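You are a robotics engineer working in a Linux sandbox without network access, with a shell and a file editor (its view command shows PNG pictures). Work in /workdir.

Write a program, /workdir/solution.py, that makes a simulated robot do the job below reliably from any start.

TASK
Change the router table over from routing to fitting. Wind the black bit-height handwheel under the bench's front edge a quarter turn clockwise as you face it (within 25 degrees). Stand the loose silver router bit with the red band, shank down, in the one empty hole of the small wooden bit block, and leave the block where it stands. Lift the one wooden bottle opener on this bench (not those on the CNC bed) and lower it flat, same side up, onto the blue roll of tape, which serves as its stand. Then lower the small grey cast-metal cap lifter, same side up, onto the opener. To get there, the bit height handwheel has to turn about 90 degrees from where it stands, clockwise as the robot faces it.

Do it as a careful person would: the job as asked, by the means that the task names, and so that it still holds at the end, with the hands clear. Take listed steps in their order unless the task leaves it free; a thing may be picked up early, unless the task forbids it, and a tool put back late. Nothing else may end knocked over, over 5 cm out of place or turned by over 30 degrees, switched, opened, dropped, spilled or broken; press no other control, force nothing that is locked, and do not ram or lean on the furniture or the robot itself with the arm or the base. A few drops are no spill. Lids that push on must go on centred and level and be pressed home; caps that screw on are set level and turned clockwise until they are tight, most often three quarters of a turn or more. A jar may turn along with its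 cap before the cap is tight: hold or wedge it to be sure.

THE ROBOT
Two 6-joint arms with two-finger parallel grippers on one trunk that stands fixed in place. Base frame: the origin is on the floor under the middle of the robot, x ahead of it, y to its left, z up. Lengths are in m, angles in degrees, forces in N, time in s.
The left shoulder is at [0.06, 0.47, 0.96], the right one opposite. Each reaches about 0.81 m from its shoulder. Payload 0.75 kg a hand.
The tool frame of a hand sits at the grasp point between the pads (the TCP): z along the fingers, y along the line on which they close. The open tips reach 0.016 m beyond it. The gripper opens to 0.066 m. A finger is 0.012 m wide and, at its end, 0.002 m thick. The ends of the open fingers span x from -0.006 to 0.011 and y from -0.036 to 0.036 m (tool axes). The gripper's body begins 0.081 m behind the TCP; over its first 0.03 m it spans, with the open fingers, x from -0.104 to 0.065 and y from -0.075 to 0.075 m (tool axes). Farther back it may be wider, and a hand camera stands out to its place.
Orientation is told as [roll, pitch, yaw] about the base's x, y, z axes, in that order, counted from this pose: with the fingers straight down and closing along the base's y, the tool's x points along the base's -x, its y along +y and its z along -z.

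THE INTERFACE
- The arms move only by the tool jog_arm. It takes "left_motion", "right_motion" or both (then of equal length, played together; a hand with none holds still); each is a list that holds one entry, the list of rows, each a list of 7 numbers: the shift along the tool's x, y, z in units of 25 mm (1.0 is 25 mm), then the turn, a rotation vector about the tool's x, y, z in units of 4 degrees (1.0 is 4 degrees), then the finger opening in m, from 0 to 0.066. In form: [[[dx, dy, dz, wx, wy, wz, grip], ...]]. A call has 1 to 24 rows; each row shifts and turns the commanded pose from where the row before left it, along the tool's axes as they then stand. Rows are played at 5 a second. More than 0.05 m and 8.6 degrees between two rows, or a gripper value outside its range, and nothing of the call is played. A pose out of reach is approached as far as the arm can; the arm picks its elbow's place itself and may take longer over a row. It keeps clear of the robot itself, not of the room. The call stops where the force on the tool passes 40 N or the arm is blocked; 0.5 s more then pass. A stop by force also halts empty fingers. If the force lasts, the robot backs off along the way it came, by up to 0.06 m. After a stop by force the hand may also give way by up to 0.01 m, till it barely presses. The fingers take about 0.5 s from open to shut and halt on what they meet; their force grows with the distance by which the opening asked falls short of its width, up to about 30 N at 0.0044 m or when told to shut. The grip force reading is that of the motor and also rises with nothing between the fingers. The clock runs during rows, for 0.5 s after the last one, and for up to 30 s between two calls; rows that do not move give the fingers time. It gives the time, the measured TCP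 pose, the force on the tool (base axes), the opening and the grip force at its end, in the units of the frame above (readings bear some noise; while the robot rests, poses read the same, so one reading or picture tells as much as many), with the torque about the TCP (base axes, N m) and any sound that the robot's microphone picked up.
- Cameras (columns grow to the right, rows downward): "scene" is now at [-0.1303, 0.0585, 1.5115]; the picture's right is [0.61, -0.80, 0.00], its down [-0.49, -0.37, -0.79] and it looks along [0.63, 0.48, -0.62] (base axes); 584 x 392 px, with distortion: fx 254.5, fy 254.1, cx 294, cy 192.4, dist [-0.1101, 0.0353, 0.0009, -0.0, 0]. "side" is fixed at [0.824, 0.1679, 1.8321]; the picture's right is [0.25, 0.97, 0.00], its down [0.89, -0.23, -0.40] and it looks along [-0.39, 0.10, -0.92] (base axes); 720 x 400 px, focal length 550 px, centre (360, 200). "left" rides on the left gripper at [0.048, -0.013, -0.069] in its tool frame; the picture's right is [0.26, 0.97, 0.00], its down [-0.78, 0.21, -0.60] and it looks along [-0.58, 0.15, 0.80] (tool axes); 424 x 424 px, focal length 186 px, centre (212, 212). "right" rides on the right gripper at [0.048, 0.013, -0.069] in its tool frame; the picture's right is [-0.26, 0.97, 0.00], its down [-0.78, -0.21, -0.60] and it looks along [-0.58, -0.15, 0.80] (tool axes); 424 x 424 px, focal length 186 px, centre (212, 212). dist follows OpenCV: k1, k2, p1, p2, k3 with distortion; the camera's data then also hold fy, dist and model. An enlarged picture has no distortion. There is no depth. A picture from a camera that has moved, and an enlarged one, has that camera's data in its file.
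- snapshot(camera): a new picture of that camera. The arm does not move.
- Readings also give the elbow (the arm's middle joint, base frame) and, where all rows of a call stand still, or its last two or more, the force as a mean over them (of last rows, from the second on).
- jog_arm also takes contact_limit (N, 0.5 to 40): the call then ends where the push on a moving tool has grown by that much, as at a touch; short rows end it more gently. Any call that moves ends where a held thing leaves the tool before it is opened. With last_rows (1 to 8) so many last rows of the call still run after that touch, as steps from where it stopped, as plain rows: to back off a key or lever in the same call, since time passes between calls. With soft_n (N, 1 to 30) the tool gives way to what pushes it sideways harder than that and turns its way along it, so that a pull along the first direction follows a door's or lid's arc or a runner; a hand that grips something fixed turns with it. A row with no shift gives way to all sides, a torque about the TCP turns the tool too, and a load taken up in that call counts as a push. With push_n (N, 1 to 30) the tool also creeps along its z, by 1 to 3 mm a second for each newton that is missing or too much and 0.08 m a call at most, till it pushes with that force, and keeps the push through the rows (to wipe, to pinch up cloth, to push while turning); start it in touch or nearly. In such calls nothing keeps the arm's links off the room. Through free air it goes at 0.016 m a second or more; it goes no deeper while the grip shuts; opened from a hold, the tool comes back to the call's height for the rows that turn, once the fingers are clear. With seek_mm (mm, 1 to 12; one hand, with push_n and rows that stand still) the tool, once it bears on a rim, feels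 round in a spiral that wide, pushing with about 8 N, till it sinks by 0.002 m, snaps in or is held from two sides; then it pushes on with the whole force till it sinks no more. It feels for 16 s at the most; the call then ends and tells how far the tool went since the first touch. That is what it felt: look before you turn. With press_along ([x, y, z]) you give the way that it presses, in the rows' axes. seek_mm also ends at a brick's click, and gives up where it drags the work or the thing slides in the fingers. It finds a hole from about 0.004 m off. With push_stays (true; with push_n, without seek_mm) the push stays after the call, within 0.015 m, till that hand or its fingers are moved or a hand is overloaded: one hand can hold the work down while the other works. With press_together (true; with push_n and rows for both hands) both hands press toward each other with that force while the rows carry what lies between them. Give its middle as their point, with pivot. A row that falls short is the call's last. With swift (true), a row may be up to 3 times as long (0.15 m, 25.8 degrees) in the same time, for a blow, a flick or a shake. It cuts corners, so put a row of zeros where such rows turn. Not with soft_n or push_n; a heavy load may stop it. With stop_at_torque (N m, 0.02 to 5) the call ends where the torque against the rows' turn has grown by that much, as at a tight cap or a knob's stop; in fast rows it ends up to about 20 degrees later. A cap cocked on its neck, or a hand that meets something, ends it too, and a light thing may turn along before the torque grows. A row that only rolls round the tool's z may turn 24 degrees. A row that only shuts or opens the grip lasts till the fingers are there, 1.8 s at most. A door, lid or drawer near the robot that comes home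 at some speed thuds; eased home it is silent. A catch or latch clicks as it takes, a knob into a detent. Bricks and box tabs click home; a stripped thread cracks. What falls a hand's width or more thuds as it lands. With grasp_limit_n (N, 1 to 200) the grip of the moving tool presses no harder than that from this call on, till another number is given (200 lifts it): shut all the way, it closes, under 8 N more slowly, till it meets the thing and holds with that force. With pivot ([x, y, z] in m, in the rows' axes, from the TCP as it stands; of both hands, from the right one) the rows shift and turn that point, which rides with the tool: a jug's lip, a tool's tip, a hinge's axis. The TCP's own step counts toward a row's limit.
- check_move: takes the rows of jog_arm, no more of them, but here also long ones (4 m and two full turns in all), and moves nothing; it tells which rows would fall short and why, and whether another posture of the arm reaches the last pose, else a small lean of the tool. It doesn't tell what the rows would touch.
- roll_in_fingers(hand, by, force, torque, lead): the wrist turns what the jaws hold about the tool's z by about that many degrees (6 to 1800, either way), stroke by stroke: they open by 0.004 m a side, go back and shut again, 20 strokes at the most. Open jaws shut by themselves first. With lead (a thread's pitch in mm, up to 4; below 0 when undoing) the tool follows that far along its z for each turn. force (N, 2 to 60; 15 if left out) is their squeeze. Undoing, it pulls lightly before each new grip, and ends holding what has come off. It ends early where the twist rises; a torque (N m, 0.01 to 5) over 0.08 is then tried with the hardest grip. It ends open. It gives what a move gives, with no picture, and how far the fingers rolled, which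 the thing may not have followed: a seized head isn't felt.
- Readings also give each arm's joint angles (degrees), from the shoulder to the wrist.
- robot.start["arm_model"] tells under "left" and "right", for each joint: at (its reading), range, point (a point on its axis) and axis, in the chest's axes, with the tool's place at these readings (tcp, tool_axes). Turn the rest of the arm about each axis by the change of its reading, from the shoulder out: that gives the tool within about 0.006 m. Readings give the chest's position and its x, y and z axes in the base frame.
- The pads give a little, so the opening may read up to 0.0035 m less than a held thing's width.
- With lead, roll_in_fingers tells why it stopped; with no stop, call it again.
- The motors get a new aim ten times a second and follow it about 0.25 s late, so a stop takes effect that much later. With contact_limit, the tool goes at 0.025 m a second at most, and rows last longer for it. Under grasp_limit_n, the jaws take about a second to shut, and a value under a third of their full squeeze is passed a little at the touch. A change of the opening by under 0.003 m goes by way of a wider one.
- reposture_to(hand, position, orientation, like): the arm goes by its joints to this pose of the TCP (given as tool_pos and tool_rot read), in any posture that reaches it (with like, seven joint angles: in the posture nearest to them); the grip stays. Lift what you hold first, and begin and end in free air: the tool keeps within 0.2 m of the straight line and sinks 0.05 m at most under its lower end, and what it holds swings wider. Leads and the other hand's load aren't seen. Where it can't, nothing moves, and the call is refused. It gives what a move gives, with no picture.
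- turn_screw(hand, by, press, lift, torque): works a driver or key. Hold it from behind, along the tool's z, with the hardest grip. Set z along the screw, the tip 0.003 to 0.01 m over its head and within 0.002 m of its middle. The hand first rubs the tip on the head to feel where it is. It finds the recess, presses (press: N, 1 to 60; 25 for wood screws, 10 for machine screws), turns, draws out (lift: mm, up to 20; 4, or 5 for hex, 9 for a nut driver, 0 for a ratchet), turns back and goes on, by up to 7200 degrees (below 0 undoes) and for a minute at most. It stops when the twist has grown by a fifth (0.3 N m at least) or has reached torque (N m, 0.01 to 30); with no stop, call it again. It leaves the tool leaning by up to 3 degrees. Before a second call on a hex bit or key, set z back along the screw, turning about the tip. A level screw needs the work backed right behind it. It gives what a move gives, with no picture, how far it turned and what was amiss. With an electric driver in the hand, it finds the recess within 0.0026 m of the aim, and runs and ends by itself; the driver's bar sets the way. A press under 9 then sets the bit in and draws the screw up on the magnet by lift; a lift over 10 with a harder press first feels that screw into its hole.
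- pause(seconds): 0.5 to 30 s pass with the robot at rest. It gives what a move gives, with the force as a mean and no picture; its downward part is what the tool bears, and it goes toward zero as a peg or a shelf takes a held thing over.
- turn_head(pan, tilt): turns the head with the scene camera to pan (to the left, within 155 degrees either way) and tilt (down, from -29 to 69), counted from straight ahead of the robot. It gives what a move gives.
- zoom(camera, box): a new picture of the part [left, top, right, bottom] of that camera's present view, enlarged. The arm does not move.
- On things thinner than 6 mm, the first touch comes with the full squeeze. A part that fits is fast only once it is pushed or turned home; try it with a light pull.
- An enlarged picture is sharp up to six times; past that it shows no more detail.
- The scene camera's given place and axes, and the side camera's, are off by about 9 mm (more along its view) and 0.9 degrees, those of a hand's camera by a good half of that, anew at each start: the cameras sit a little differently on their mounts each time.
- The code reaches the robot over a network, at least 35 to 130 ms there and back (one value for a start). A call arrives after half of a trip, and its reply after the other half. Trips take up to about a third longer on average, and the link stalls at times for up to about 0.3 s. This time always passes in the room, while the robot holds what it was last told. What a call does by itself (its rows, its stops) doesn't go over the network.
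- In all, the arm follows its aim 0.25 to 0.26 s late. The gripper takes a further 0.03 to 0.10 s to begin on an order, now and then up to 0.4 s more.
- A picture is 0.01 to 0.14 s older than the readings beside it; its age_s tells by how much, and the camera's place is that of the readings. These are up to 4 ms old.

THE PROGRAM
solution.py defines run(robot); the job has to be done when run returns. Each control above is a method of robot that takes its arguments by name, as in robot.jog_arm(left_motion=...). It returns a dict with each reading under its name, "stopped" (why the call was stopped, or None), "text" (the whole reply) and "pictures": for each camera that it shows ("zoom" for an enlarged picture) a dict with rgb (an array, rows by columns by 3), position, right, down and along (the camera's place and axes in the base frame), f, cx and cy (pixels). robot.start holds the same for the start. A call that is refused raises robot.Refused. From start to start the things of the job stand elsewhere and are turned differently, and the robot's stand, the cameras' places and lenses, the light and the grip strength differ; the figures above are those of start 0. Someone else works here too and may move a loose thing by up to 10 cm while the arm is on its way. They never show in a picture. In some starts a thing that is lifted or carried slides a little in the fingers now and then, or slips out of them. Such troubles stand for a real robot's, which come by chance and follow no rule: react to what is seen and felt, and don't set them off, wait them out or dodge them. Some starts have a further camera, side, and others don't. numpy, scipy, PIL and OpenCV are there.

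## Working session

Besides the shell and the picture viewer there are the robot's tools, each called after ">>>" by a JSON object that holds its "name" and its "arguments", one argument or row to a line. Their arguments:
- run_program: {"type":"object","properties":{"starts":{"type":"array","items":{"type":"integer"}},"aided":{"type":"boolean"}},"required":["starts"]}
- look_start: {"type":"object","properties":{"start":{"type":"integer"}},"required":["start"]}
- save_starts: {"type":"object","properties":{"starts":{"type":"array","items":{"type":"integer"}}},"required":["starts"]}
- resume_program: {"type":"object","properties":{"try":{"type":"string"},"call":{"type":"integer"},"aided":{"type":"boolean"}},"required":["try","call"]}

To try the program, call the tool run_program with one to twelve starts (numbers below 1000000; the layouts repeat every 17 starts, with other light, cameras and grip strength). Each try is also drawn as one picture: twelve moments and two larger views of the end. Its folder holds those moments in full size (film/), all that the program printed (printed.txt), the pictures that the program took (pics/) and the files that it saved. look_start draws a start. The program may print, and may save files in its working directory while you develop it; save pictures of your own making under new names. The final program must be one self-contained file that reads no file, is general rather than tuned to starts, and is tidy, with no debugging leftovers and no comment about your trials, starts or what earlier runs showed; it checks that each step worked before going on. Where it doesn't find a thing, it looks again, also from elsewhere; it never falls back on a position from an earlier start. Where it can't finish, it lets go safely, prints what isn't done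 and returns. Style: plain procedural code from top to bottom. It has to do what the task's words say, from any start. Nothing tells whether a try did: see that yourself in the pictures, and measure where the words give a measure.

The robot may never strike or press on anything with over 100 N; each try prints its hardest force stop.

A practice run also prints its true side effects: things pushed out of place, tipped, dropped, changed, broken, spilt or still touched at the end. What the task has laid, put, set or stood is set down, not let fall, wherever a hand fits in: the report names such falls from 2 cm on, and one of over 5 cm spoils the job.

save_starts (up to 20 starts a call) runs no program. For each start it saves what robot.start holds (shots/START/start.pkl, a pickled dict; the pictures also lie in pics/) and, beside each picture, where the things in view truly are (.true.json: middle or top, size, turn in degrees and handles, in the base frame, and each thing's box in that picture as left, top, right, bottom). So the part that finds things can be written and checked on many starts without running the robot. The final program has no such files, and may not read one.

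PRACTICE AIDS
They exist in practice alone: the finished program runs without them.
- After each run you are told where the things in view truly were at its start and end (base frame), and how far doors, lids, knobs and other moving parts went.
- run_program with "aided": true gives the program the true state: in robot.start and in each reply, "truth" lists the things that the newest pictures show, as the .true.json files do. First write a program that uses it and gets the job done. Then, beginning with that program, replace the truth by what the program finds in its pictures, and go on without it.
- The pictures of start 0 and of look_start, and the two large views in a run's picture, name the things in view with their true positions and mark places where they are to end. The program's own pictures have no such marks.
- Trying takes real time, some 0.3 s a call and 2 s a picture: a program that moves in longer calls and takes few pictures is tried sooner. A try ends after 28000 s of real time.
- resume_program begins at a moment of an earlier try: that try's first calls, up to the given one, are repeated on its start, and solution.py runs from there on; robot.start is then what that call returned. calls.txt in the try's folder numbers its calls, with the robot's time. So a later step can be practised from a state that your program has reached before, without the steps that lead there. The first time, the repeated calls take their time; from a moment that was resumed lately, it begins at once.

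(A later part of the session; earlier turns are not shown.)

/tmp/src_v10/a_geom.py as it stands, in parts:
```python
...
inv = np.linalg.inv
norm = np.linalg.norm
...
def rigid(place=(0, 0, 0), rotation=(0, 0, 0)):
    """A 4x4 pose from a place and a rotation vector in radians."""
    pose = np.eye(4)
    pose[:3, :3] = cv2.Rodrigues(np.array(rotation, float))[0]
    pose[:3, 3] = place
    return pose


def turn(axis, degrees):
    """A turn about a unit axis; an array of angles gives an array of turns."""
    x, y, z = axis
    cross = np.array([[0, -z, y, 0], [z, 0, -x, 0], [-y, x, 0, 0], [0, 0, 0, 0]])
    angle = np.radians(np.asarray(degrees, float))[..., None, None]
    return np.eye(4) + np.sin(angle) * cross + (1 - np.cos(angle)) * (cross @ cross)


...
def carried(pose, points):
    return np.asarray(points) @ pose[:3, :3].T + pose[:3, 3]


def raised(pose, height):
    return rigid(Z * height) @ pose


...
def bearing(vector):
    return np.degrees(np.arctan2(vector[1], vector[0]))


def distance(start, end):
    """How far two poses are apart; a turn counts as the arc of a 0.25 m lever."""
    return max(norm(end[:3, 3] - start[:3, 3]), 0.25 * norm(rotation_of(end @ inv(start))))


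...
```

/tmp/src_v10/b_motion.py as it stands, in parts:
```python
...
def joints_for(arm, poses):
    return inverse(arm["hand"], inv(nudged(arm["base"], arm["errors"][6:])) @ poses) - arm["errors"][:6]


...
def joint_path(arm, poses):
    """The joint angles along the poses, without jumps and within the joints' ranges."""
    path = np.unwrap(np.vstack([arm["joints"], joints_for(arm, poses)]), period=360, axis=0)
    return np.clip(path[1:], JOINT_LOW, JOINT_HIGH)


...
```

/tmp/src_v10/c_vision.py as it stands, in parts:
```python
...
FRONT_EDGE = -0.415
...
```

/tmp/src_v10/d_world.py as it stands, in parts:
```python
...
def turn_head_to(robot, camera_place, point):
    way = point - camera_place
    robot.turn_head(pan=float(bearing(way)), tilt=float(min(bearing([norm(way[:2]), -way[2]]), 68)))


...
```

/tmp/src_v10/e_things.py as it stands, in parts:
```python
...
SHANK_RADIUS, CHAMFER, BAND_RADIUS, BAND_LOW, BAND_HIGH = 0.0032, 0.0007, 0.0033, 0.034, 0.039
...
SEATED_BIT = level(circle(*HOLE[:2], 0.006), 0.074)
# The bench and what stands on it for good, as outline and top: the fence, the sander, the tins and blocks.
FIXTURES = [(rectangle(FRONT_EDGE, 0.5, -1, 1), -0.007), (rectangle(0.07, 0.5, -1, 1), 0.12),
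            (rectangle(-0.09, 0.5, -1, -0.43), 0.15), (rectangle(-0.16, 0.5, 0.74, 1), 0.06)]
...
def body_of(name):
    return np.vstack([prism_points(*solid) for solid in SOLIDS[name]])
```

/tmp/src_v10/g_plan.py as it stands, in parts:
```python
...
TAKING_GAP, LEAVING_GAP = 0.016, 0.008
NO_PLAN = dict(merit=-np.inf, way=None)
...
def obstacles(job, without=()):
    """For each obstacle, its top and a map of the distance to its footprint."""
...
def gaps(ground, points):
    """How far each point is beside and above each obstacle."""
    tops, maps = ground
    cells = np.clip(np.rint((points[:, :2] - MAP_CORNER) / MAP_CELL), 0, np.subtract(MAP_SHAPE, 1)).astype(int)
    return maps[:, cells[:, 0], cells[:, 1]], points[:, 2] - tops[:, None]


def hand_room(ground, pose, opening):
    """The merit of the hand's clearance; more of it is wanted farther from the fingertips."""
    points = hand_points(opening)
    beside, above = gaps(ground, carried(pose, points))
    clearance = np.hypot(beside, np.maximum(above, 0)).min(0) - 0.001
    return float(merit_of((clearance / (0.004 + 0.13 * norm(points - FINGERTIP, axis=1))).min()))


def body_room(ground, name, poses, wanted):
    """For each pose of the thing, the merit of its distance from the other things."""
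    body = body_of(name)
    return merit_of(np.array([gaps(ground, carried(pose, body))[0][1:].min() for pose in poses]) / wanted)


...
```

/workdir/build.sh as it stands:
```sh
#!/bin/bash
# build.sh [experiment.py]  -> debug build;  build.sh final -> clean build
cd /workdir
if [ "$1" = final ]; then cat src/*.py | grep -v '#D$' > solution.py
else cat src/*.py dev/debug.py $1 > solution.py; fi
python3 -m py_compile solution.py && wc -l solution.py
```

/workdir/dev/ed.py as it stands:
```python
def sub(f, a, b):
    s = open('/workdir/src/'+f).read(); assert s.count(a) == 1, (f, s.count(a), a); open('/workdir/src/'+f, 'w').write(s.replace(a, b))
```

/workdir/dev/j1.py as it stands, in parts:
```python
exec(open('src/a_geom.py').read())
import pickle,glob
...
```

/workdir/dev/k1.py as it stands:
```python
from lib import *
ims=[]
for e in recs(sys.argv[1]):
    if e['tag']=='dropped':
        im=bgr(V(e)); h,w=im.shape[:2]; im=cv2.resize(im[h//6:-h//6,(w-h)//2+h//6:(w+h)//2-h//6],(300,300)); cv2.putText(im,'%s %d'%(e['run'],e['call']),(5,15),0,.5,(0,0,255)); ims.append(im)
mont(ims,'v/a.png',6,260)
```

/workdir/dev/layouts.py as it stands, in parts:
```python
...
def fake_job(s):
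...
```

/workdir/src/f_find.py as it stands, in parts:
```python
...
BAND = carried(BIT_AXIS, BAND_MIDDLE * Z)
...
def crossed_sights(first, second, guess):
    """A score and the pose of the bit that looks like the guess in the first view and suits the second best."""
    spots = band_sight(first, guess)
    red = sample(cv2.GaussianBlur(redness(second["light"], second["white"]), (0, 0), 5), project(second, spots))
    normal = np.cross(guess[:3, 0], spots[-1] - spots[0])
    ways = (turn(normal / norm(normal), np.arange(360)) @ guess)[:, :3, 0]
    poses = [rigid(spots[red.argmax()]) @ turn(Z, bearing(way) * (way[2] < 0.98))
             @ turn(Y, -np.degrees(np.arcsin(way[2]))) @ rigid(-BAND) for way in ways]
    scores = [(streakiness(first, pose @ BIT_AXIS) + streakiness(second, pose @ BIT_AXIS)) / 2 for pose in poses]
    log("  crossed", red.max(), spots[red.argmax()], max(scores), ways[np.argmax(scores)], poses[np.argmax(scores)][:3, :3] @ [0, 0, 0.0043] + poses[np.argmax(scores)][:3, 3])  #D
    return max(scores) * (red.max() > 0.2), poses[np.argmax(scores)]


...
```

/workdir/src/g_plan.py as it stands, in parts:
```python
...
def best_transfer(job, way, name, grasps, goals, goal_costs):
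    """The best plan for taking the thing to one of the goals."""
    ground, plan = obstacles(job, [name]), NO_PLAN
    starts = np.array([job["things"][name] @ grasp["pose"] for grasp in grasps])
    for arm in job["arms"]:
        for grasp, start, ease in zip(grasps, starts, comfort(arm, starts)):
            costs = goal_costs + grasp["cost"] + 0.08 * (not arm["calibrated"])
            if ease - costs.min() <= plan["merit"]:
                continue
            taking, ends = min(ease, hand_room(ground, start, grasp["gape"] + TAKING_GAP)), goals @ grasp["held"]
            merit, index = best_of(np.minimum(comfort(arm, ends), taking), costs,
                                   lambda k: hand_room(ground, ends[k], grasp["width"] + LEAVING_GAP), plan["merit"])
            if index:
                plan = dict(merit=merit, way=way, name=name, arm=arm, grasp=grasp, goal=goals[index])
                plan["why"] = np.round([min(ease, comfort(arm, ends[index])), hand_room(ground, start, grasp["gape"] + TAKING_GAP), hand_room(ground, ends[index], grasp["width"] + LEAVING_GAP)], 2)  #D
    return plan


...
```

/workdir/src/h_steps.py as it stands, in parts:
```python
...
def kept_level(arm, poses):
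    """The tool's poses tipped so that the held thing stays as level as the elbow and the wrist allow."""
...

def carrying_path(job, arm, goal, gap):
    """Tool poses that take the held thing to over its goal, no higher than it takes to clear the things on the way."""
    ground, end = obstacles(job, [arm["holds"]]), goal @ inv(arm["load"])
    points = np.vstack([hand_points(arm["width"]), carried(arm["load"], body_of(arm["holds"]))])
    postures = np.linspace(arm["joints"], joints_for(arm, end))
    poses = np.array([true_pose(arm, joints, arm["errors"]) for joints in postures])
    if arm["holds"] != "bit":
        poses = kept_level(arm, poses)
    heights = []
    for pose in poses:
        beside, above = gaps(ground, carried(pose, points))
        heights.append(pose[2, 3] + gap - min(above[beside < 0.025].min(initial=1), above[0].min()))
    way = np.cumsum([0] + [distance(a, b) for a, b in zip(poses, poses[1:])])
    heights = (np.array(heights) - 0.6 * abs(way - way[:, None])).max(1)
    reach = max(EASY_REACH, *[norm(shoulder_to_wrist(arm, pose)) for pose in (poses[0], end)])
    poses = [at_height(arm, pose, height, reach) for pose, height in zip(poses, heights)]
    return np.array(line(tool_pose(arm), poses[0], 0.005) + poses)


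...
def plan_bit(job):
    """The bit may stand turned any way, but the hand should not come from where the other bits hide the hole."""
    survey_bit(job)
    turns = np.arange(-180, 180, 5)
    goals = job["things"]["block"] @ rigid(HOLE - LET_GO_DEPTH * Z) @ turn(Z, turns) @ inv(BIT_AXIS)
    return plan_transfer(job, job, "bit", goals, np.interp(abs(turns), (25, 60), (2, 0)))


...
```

```bash
cd /workdir; ./build.sh; for s in 2 3 5 6 10 16; do echo == $s; grep "DROPPED\|RESULT\|crossed\|PLAN\|gripped" runs/044_start$s/log.txt | cut -c1-150 | tail -n +3; done; OMP_NUM_THREADS=1 python3 dev/k1.py '044*'
```

```text
1860 solution.py
== 2
  56   85.5 DROPPED [ 0.0276 -0.0526  0.004 ] [0.01, 0.01, 0.064]
  64   85.5 PLAN bit carry 0.5777 right (0, -45, 0, 0) [-0.235 -0.26   0.   ] -75 [1.   0.81 1.  ]
  74  108.1 gripped bit 0.0083 32.5
  84  125.3 DROPPED [ 0.0435 -0.0474  0.004 ] [0.01, 0.01, 0.064]
  92  125.3 PLAN bit carry 0.2932 right (180, 10, 0, 0) [-0.235 -0.23   0.   ] -75 [1. 1. 1.]
 101  146.8 gripped bit 0.005 33.4
 118  164.8 PLAN bit place 0.9885 right (0, 30, 0, 0) [-0.2553 -0.0516  0.0469] 90 [1.   0.99 1.  ]
 131  192.2 gripped bit 0.0083 33.1
 159  230.8 RESULT True
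== 3
  55   76.9 DROPPED [ 0.192  -0.1057  0.004 ] [0.01, 0.01, 0.064]
  70   76.9 PLAN bit place 0.9885 right (0, 30, 0, 0) [-0.2555 -0.0516  0.0469] 90 [1.   0.99 1.  ]
  80  101.6 gripped bit 0.008 33.1
  91  122.3 DROPPED [ 0.0666 -0.0139  0.004 ] [0.01, 0.01, 0.064]
 112  136.9   crossed 0.6278 [-0.2641 -0.078   0.0055] 0.5676 [ 0.6528 -0.0004 -0.7575] [-0.2671 -0.078   0.0088]
 112  136.9 PLAN bit carry 0.1783 right (0, -45, 0, 0) [-0.261 -0.2    0.   ] -30 [1. 1. 1.]
 122  158.8 gripped bit 0.0049 32.5
 142  183.0 PLAN bit place 0.9818 right (0, 28, 0, 0) [-0.2555 -0.0515  0.0469] 90 [1.   0.99 1.  ]
 151  198.8 gripped bit 0.008 32.8
 183  239.6 RESULT True
== 5
  57   80.0 DROPPED [-0.001  -0.0598  0.004 ] [0.01, 0.01, 0.064]
  66   80.0 PLAN bit place 0.9885 right (0, 30, 0, 0) [-0.2553 -0.0516  0.0469] 90 [1.   0.99 1.  ]
  75  101.2 gripped bit 0.0084 20.7
  86  122.4 DROPPED [ 0.0274 -0.0212  0.004 ] [0.01, 0.01, 0.064]
 107  136.9   crossed 0.7636 [-0.2822 -0.0363  0.0045] 0.9305 [0.0087 1.     0.    ] [-0.2823 -0.0408  0.0043]
 123  146.1   crossed 0.7522 [-0.2824 -0.0363  0.0045] 0.9111 [ 0.0114  0.9998 -0.0132] [-0.2824 -0.0408  0.0044]
 139  154.8   crossed 0.7659 [-0.2822 -0.0362  0.0045] 0.8985 [ 0.0255  0.9993 -0.0264] [-0.2824 -0.0407  0.0044]
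== 6
  67   89.0 PLAN bit place 0.9085 right (0, 30, 0, 0) [-0.2551 -0.0515  0.0469] 90 [1.   0.99 1.  ]
  86  121.5 gripped bit 0.0082 28.4
  97  143.5 DROPPED [ 0.0338 -0.0079  0.034 ] [0.01, 0.01, 0.064]
 118  157.5   crossed 0.8139 [-0.2449 -0.0499  0.0345] 0.7807 [0.9374 0.3479 0.0163] [-0.2491 -0.0514  0.0343]
 118  157.5 PLAN bit carry -1.0379 right (0, -5, 20, 0) [-0.261 -0.23   0.   ] -30 [-0.05 -0.59  0.82]
 131  193.1 gripped bit 0.0 23.2
 146  222.5   crossed 0.8167 [-0.2463 -0.0485  0.0345] 0.8417 [0.9213 0.3885 0.0163] [-0.2504 -0.0502  0.0343]
 162  230.3   crossed 0.8144 [-0.2457 -0.0484  0.034 ] 0.8463 [0.9213 0.3885 0.0163] [-0.2498 -0.0502  0.0338]
 178  239.0   crossed 0.812 [-0.2458 -0.0483  0.034 ] 0.8374 [0.9213 0.3885 0.0163] [-0.2499 -0.0501  0.0338]
== 10
  54   80.2 DROPPED [ 0.0419 -0.0196  0.033 ] [0.01, 0.01, 0.064]
  68   93.5   crossed 0.8067 [-0.2727 -0.0521  0.034 ] 0.8581 [ 0.8788 -0.4772  0.    ] [-0.2766 -0.05    0.0338]
  68   93.5 PLAN bit carry 0.2353 right (0, -25, 0, 0) [-0.235 -0.26   0.   ] -75 [1. 1. 1.]
  77  114.0 gripped bit 0.0046 33.4
  87  131.2 DROPPED [ 0.0465 -0.0517  0.004 ] [0.01, 0.01, 0.064]
  95  131.2 PLAN bit carry 0.1865 right (180, 20, -15, 0) [-0.235 -0.2    0.   ] -90 [1.   0.57 0.89]
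 106  157.2 gripped bit 0.0078 33.0
 123  175.1 PLAN bit place 0.9885 right (0, 30, 0, 0) [-0.2552 -0.0515  0.0469] 90 [1.   0.99 1.  ]
 132  194.5 gripped bit 0.008 33.0
 164  238.7 RESULT True
== 16
  57   81.6 DROPPED [-0.0086 -0.0043  0.034 ] [0.01, 0.01, 0.064]
  72   94.7   crossed 0.8199 [-0.2545 -0.0146  0.035 ] 0.7874 [ 0.9993 -0.0152  0.0348] [-0.259  -0.0145  0.0347]
  72   94.7 PLAN bit carry 0.0443 right (0, -40, 0, 0) [-0.235 -0.17   0.   ] -30 [1.   0.84 1.  ]
  82  116.7 gripped bit 0.0051 32.9
  92  134.0 DROPPED [0.0284 0.0026 0.034 ] [0.01, 0.01, 0.064]
 106  146.0   crossed 0.7719 [-0.2477 -0.0526  0.035 ] 0.8697 [ 0.9828 -0.1813 -0.0349] [-0.2521 -0.0518  0.035 ]
 106  146.0 PLAN bit carry -0.3548 right (0, -5, -10, 0) [-0.235 -0.14   0.   ] -30 [-0.12 -0.11  0.95]
 116  177.7 gripped bit 0.0082 33.2
 136  211.6 PLAN bit place 0.9818 right (0, 28, 0, 0) [-0.2563 -0.0517  0.0469] 89 [1.   0.99 1.  ]
 144  225.8 gripped bit 0.0082 33.3
 188  278.7 RESULT True
```

View /workdir/v/a.png

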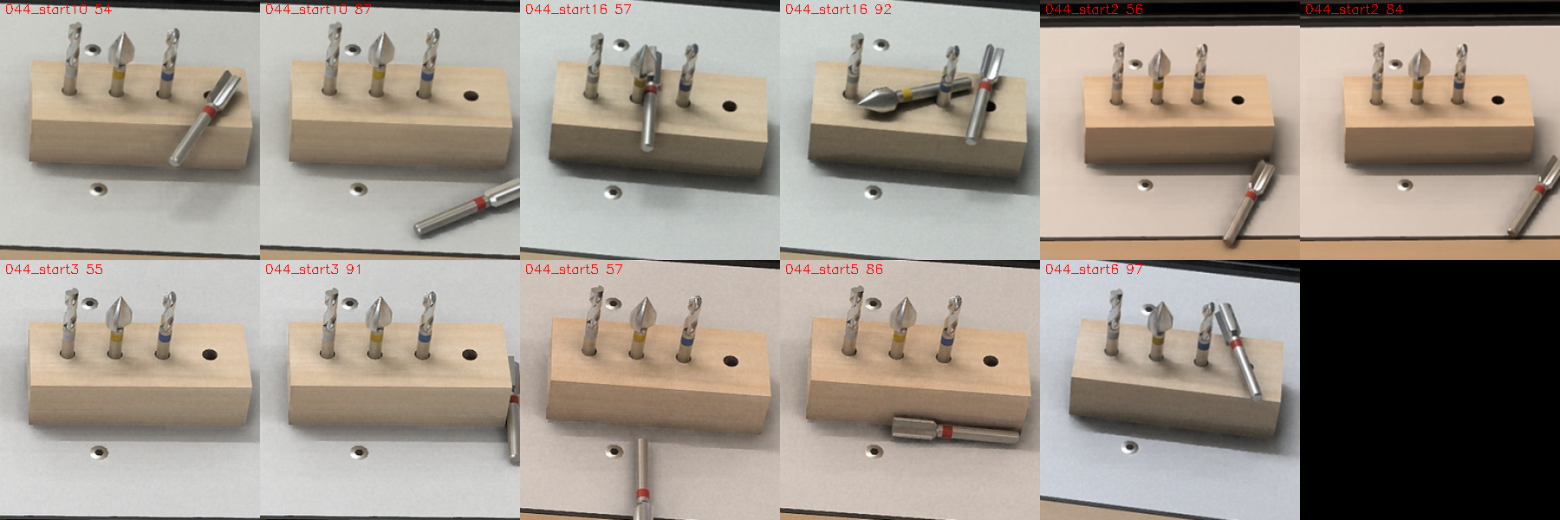

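```bash
cd /workdir/dev; python3 - <<'E'
from ed import sub
sub('f_find.py','''    normal = np.cross(guess[:3, 0], spots[-1] - spots[0])
    ways = (turn(normal / norm(normal), np.arange(360)) @ guess)[:, :3, 0]
    poses = [rigid(spots[red.argmax()]) @ turn(Z, bearing(way) * (way[2] < 0.98))
             @ turn(Y, -np.degrees(np.arcsin(way[2]))) @ rigid(-BAND) for way in ways]
''','''    spot, normal = spots[red.argmax()], np.cross(guess[:3, 0], spots[-1] - spots[0])
    ways = (turn(normal / norm(normal), np.arange(360)) @ guess)[:, :3, 0]
    poses = [rigid(spot) @ turn(Z, bearing(way) * (way[2] < 0.98)) @ turn(Y, -elevation(way)) @ rigid(-BAND)
             for way in ways if abs(way[2]) * BAND_LOW < spot[2] + 0.002]
''')
sub('a_geom.py','''def distance(start''','''def elevation(vector):
    return bearing([norm(vector[:2]), vector[2]])


def distance(start''')
sub('d_world.py','min(bearing([norm(way[:2]), -way[2]]), 68)','min(-elevation(way), 68)')
sub('g_plan.py','''    """The best plan for taking the thing to one of the goals."""
    ground, plan = obstacles(job, [name]), NO_PLAN
''','''    """The best plan for taking the thing to one of the goals. The fingertips may come down on what it lies on."""
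    ground, plan = obstacles(job, [name]), NO_PLAN
    around = (ground[0] - TOUCH * (abs(ground[0] - job["things"][name][2, 3]) < 0.0025), ground[1])
''')
sub('g_plan.py','hand_room(ground, start, grasp["gape"] + TAKING_GAP)), goals','hand_room(around, start, grasp["gape"] + TAKING_GAP)), goals')
sub('e_things.py','''# The bench and what stands''','''# A surface that the fingertips may touch counts as this much lower than it is.
TOUCH = 0.007
# The bench and what stands''')
sub('e_things.py','-1, 1), -0.007)','-1, 1), -TOUCH)')
sub('h_steps.py','''def carrying_path(job''','''def bowed(ground, arm, poses):
    """The tool's poses bowed toward the robot, so that the held thing passes beside other things and not over them."""
    def risk(path):
        loads = path @ arm["load"]
        unsafe = (body_room(ground, arm["holds"], loads, 0.02) < 1) | (loads[:, 0, 3] < FRONT_EDGE + 0.05)
        return unsafe.mean() + 2 * abs(path - poses).max()
    arch = np.sqrt(np.sin(np.linspace(0, np.pi, len(poses))))
    return min((np.array([rigid(-depth * share * X) for share in arch]) @ poses for depth in np.arange(0, 0.11, 0.01)),
               key=risk)


def carrying_path(job''')
sub('h_steps.py','''    if arm["holds"] != "bit":
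        poses = kept_level(arm, poses)
''','''    poses = bowed(ground, arm, poses) if arm["holds"] == "bit" else kept_level(arm, poses)
''')
E
cat > bw.py <<'E'
from layouts import *
import lib
lib.survey_bit=lambda j:None
real=lib.bowed
for s in range(17):
    job=fake_job(s); o=[]
    for i in range(2):
        p=plan_bit(job); a=p['arm']; g=p['grasp']; t=job['things']['bit']@g['held']
        a.update(holds='bit',load=inv(g['held']),width=.008,joints=joints_for(a,raised(t,.015)))
        for f in (lambda g,a,p:p,real):
            lib.bowed=f; path=carrying_path(job,a,p['goal'],.02); L=path@a['load']
            room=np.array([gaps(obstacles(job,['bit']),carried(l,body_of('bit')))[0][1:].min() for l in L])
            J=joint_path(a,path)
            o.append('%s x%.3f z%.3f over%2d near%2d e%2d w%3d'%(a['hand'][0],L[:,0,3].min(),L[:,2,3].max(),(room==0).sum(),(room<.015).sum(),J[:,2].min(),J[:,4].max()))
        job['things']['bit']=p['goal']; a.update(holds=None,calibrated=True)
    print(s,' | '.join(o))
E
OMP_NUM_THREADS=1 python3 bw.py
```

```text
0 l x-0.365 z0.051 over 0 near 0 e85 w 70 | l x-0.365 z0.051 over 0 near 0 e85 w 70 | l x-0.365 z0.126 over16 near20 e46 w 93 | l x-0.365 z0.126 over16 near20 e46 w 93
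1 l x-0.365 z0.059 over 0 near 4 e52 w 53 | l x-0.365 z0.059 over 0 near 4 e52 w 53 | r x-0.365 z0.126 over12 near17 e46 w 64 | r x-0.365 z0.126 over12 near17 e46 w 64
2 r x-0.305 z0.095 over22 near26 e46 w 86 | r x-0.342 z0.050 over 0 near 0 e47 w 86 | r x-0.257 z0.126 over 8 near11 e51 w 85 | r x-0.257 z0.126 over 8 near11 e51 w 85
3 r x-0.303 z0.094 over27 near31 e62 w 66 | r x-0.347 z0.050 over 0 near 0 e65 w 59 | r x-0.263 z0.126 over15 near19 e65 w 88 | r x-0.362 z0.126 over 2 near 3 e65 w 88
4 l x-0.365 z0.063 over 0 near 0 e67 w 51 | l x-0.365 z0.057 over 0 near 0 e68 w 50 | r x-0.365 z0.126 over13 near18 e54 w 65 | r x-0.365 z0.126 over13 near18 e54 w 65
5 r x-0.303 z0.094 over27 near31 e62 w 66 | r x-0.347 z0.050 over 0 near 0 e65 w 59 | r x-0.263 z0.126 over15 near19 e65 w 88 | r x-0.362 z0.126 over 2 near 3 e65 w 88
6 l x-0.313 z0.094 over31 near38 e48 w 56 | l x-0.360 z0.050 over 0 near 0 e51 w 48 | r x-0.321 z0.126 over19 near38 e50 w 90 | r x-0.358 z0.126 over 5 near 8 e50 w 90
7 l x-0.313 z0.094 over31 near38 e48 w 56 | l x-0.360 z0.050 over 0 near 0 e51 w 48 | r x-0.321 z0.126 over19 near38 e50 w 90 | r x-0.358 z0.126 over 5 near 8 e50 w 90
8 l x-0.365 z0.069 over 0 near 8 e52 w 53 | l x-0.367 z0.058 over 0 near 0 e52 w 51 | r x-0.365 z0.126 over14 near19 e59 w 61 | r x-0.365 z0.126 over14 near19 e59 w 61
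9 r x-0.344 z0.057 over 0 near 7 e77 w 62 | r x-0.363 z0.053 over 0 near 0 e77 w 62 | r x-0.343 z0.126 over 8 near12 e46 w 91 | r x-0.359 z0.126 over 8 near12 e46 w 89
10 r x-0.306 z0.095 over22 near26 e46 w 86 | r x-0.342 z0.050 over 0 near 0 e46 w 86 | r x-0.257 z0.126 over 8 near11 e51 w 85 | r x-0.257 z0.126 over 8 near11 e51 w 85
11 l x-0.365 z0.051 over 0 near 0 e72 w 70 | l x-0.365 z0.051 over 0 near 0 e72 w 70 | l x-0.365 z0.126 over12 near15 e46 w 91 | l x-0.365 z0.126 over12 near15 e46 w 91
12 r x-0.306 z0.095 over22 near26 e46 w 86 | r x-0.342 z0.050 over 0 near 0 e46 w 86 | r x-0.257 z0.126 over 8 near11 e51 w 85 | r x-0.257 z0.126 over 8 near11 e51 w 85
13 r x-0.303 z0.112 over24 near27 e104 w 57 | r x-0.362 z0.051 over 0 near 0 e110 w 48 | r x-0.292 z0.126 over20 near24 e75 w 89 | r x-0.362 z0.126 over 2 near 4 e75 w 87
14 l x-0.365 z0.066 over 0 near 5 e60 w 56 | l x-0.367 z0.055 over 0 near 0 e60 w 55 | r x-0.365 z0.126 over13 near19 e71 w 61 | r x-0.365 z0.126 over13 near19 e71 w 61
15 l x-0.365 z0.069 over 0 near 8 e52 w 53 | l x-0.367 z0.058 over 0 near 0 e52 w 51 | r x-0.365 z0.126 over14 near19 e59 w 61 | r x-0.365 z0.126 over14 near19 e59 w 61
16 r x-0.303 z0.094 over29 near34 e50 w 72 | r x-0.348 z0.050 over 0 near 0 e54 w 67 | r x-0.269 z0.126 over24 near28 e63 w 90 | r x-0.359 z0.126 over 2 near 4 e63 w 90
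```

```bash
cd /workdir; ./build.sh; wc -l solution.py src/*; cat build.sh; ls runs | tail -5
```

```text
1877 solution.py
  1877 solution.py
   116 src/a_geom.py
   213 src/b_motion.py
   189 src/c_vision.py
   154 src/d_world.py
    53 src/e_things.py
   367 src/f_find.py
   192 src/g_plan.py
   566 src/h_steps.py
  3727 total
#!/bin/bash
# build.sh [experiment.py]  -> debug build;  build.sh final -> clean build
cd /workdir
if [ "$1" = final ]; then cat src/*.py | grep -v '#D$' > solution.py
else cat src/*.py dev/debug.py $1 > solution.py; fi
python3 -m py_compile solution.py && wc -l solution.py
044_start16
044_start2
044_start3
044_start5
044_start6
```

>>> {"name": "run_program", "arguments": {
  "starts": [6804,6810],
  "aided": true
}}

```text
start 6804: the program ran to its end; ended at 401 s after 268 calls; force stops 0; side effects: none; picture: runs/045_start6804/film.png
truly, at the start (base frame, m): bit height handwheel middle [0.425, -0.21, 0.749], turned to -0.0 degrees (shut 0.0, open 360.0); straight bit middle [0.522, 0.093, 0.834], turned 90.0 degrees; fourth bit hole top [0.57, -0.026, 0.838], turned 0.0 degrees; rounded bottle opener middle [0.5, 0.36, 0.839], turned -90.0 degrees; masking tape middle [0.661, 0.271, 0.842], turned -92.0 degrees; cast cap lifter middle [0.628, 0.157, 0.841], turned 175.0 degrees; end mill middle [0.57, 0.046, 0.871], turned 0.0 degrees; v-groove bit middle [0.57, 0.022, 0.869], turned 0.0 degrees; ball-nose bit middle [0.57, -0.002, 0.871], turned 0.0 degrees; bit block middle [0.57, 0.01, 0.845], turned -90.0 degrees
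truly, at the end (base frame, m): bit height handwheel middle [0.425, -0.214, 0.745], turned to 85.2 degrees (shut 0.0, open 360.0); straight bit middle [0.57, -0.026, 0.87], turned 92.0 degrees; fourth bit hole top [0.57, -0.026, 0.838], turned 0.0 degrees; rounded bottle opener middle [0.663, 0.269, 0.864], turned 10.0 degrees; masking tape middle [0.661, 0.271, 0.842], turned -92.0 degrees; cast cap lifter middle [0.665, 0.267, 0.885], turned 176.0 degrees
truly, parts that move: bit height handwheel turns from 0 (shut) to 360 (open) degrees: -0 at the start, -0 to 85.2 on the way, 85.2 at the end; router switch turns from 0 (shut) to 30 (open) degrees: -0 at the start, -0 to -0 on the way, -0 at the end; infeed featherboard knob turns from 0 (shut) to 180 (open) degrees: 0 at the start, 0 to 0 on the way, 0 at the end; infeed featherboard slides from 0 (shut) to 22 (open) mm: 0 at the start, 0 to 0 on the way, 0 at the end; guide bearing turns from 0 (shut) to 360 (open) degrees: 0 at the start, 0 to 0 on the way, 0 at the end; round-over bit turns from 0 (shut) to 360 (open) degrees: 0 at the start, 0 to 0 on the way, 0 at the end; router lift slides from -18 (shut) to 3 (open) mm: -0 at the start, -0 to 0.7 on the way, 0.7 at the end; outfeed featherboard knob turns from 0 (shut) to 180 (open) degrees: 0 at the start, 0 to 0 on the way, 0 at the end
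The job is done.

start 6810: the program ran to its end; ended at 476 s after 334 calls; force stops 0; side effects: none; picture: runs/045_start6810/film.png
truly, at the start (base frame, m): bit height handwheel middle [0.425, -0.31, 0.749], turned to -0.0 degrees (shut 0.0, open 360.0); straight bit middle [0.522, -0.007, 0.834], turned 90.0 degrees; fourth bit hole top [0.57, -0.126, 0.838], turned 0.0 degrees; rounded bottle opener middle [0.47, 0.268, 0.839], turned 93.0 degrees; masking tape middle [0.649, 0.288, 0.842], turned 53.0 degrees; cast cap lifter middle [0.614, 0.09, 0.841], turned -174.0 degrees; v-groove bit middle [0.57, -0.078, 0.869], turned 0.0 degrees; ball-nose bit middle [0.57, -0.102, 0.871], turned 0.0 degrees; end mill middle [0.57, -0.054, 0.871], turned 0.0 degrees; bit block middle [0.57, -0.09, 0.845], turned -90.0 degrees
truly, at the end (base frame, m): bit height handwheel middle [0.425, -0.314, 0.745], turned to 87.9 degrees (shut 0.0, open 360.0); straight bit middle [0.57, -0.126, 0.87], turned 112.0 degrees; fourth bit hole top [0.569, -0.126, 0.838], turned 0.0 degrees; rounded bottle opener middle [0.649, 0.289, 0.864], turned 45.0 degrees; masking tape middle [0.649, 0.288, 0.842], turned 53.0 degrees; cast cap lifter middle [0.651, 0.29, 0.885], turned -164.0 degrees
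truly, parts that move: bit height handwheel turns from 0 (shut) to 360 (open) degrees: -0 at the start, -0 to 87.9 on the way, 87.9 at the end; infeed featherboard knob turns from 0 (shut) to 180 (open) degrees: 0 at the start, 0 to 0 on the way, 0 at the end; round-over bit turns from 0 (shut) to 360 (open) degrees: 0 at the start, 0 to 0 on the way, 0 at the end; infeed featherboard slides from 0 (shut) to 22 (open) mm: 0 at the start, 0 to 0 on the way, 0 at the end; router switch turns from 0 (shut) to 30 (open) degrees: -0 at the start, -0 to -0 on the way, -0 at the end; sander switch slides from 0 (shut) to 14 (open) mm: 0 at the start, 0 to 0 on the way, 0 at the end; guide bearing turns from 0 (shut) to 360 (open) degrees: 0 at the start, 0 to 0 on the way, 0 at the end; router fence slides from 0 (shut) to 113 (open) mm: 0 at the start, 0 to 0 on the way, 0 at the end
The job is done.
```

```bash
cd /workdir; python3 dev/dig.py '045*'; python3 -c "print([ (s,s%17) for s in range(8500,8517)])"
```

```text
045_start6804 W bi~ g bi! g op! g li! g | tips 4 head 0.94 mount 0.79 wheel 0.99 badlooks 0/22
045_start6810 W bi~ g bi! g op! g tilt5/w50 op~ g op! g [LOST@214] op! g tilt9/w50 li! g | tips 7 head 0.96 mount 0.75 wheel 0.93 badlooks 0/23
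[(8500, 0), (8501, 1), (8502, 2), (8503, 3), (8504, 4), (8505, 5), (8506, 6), (8507, 7), (8508, 8), (8509, 9), (8510, 10), (8511, 11), (8512, 12), (8513, 13), (8514, 14), (8515, 15), (8516, 16)]
```

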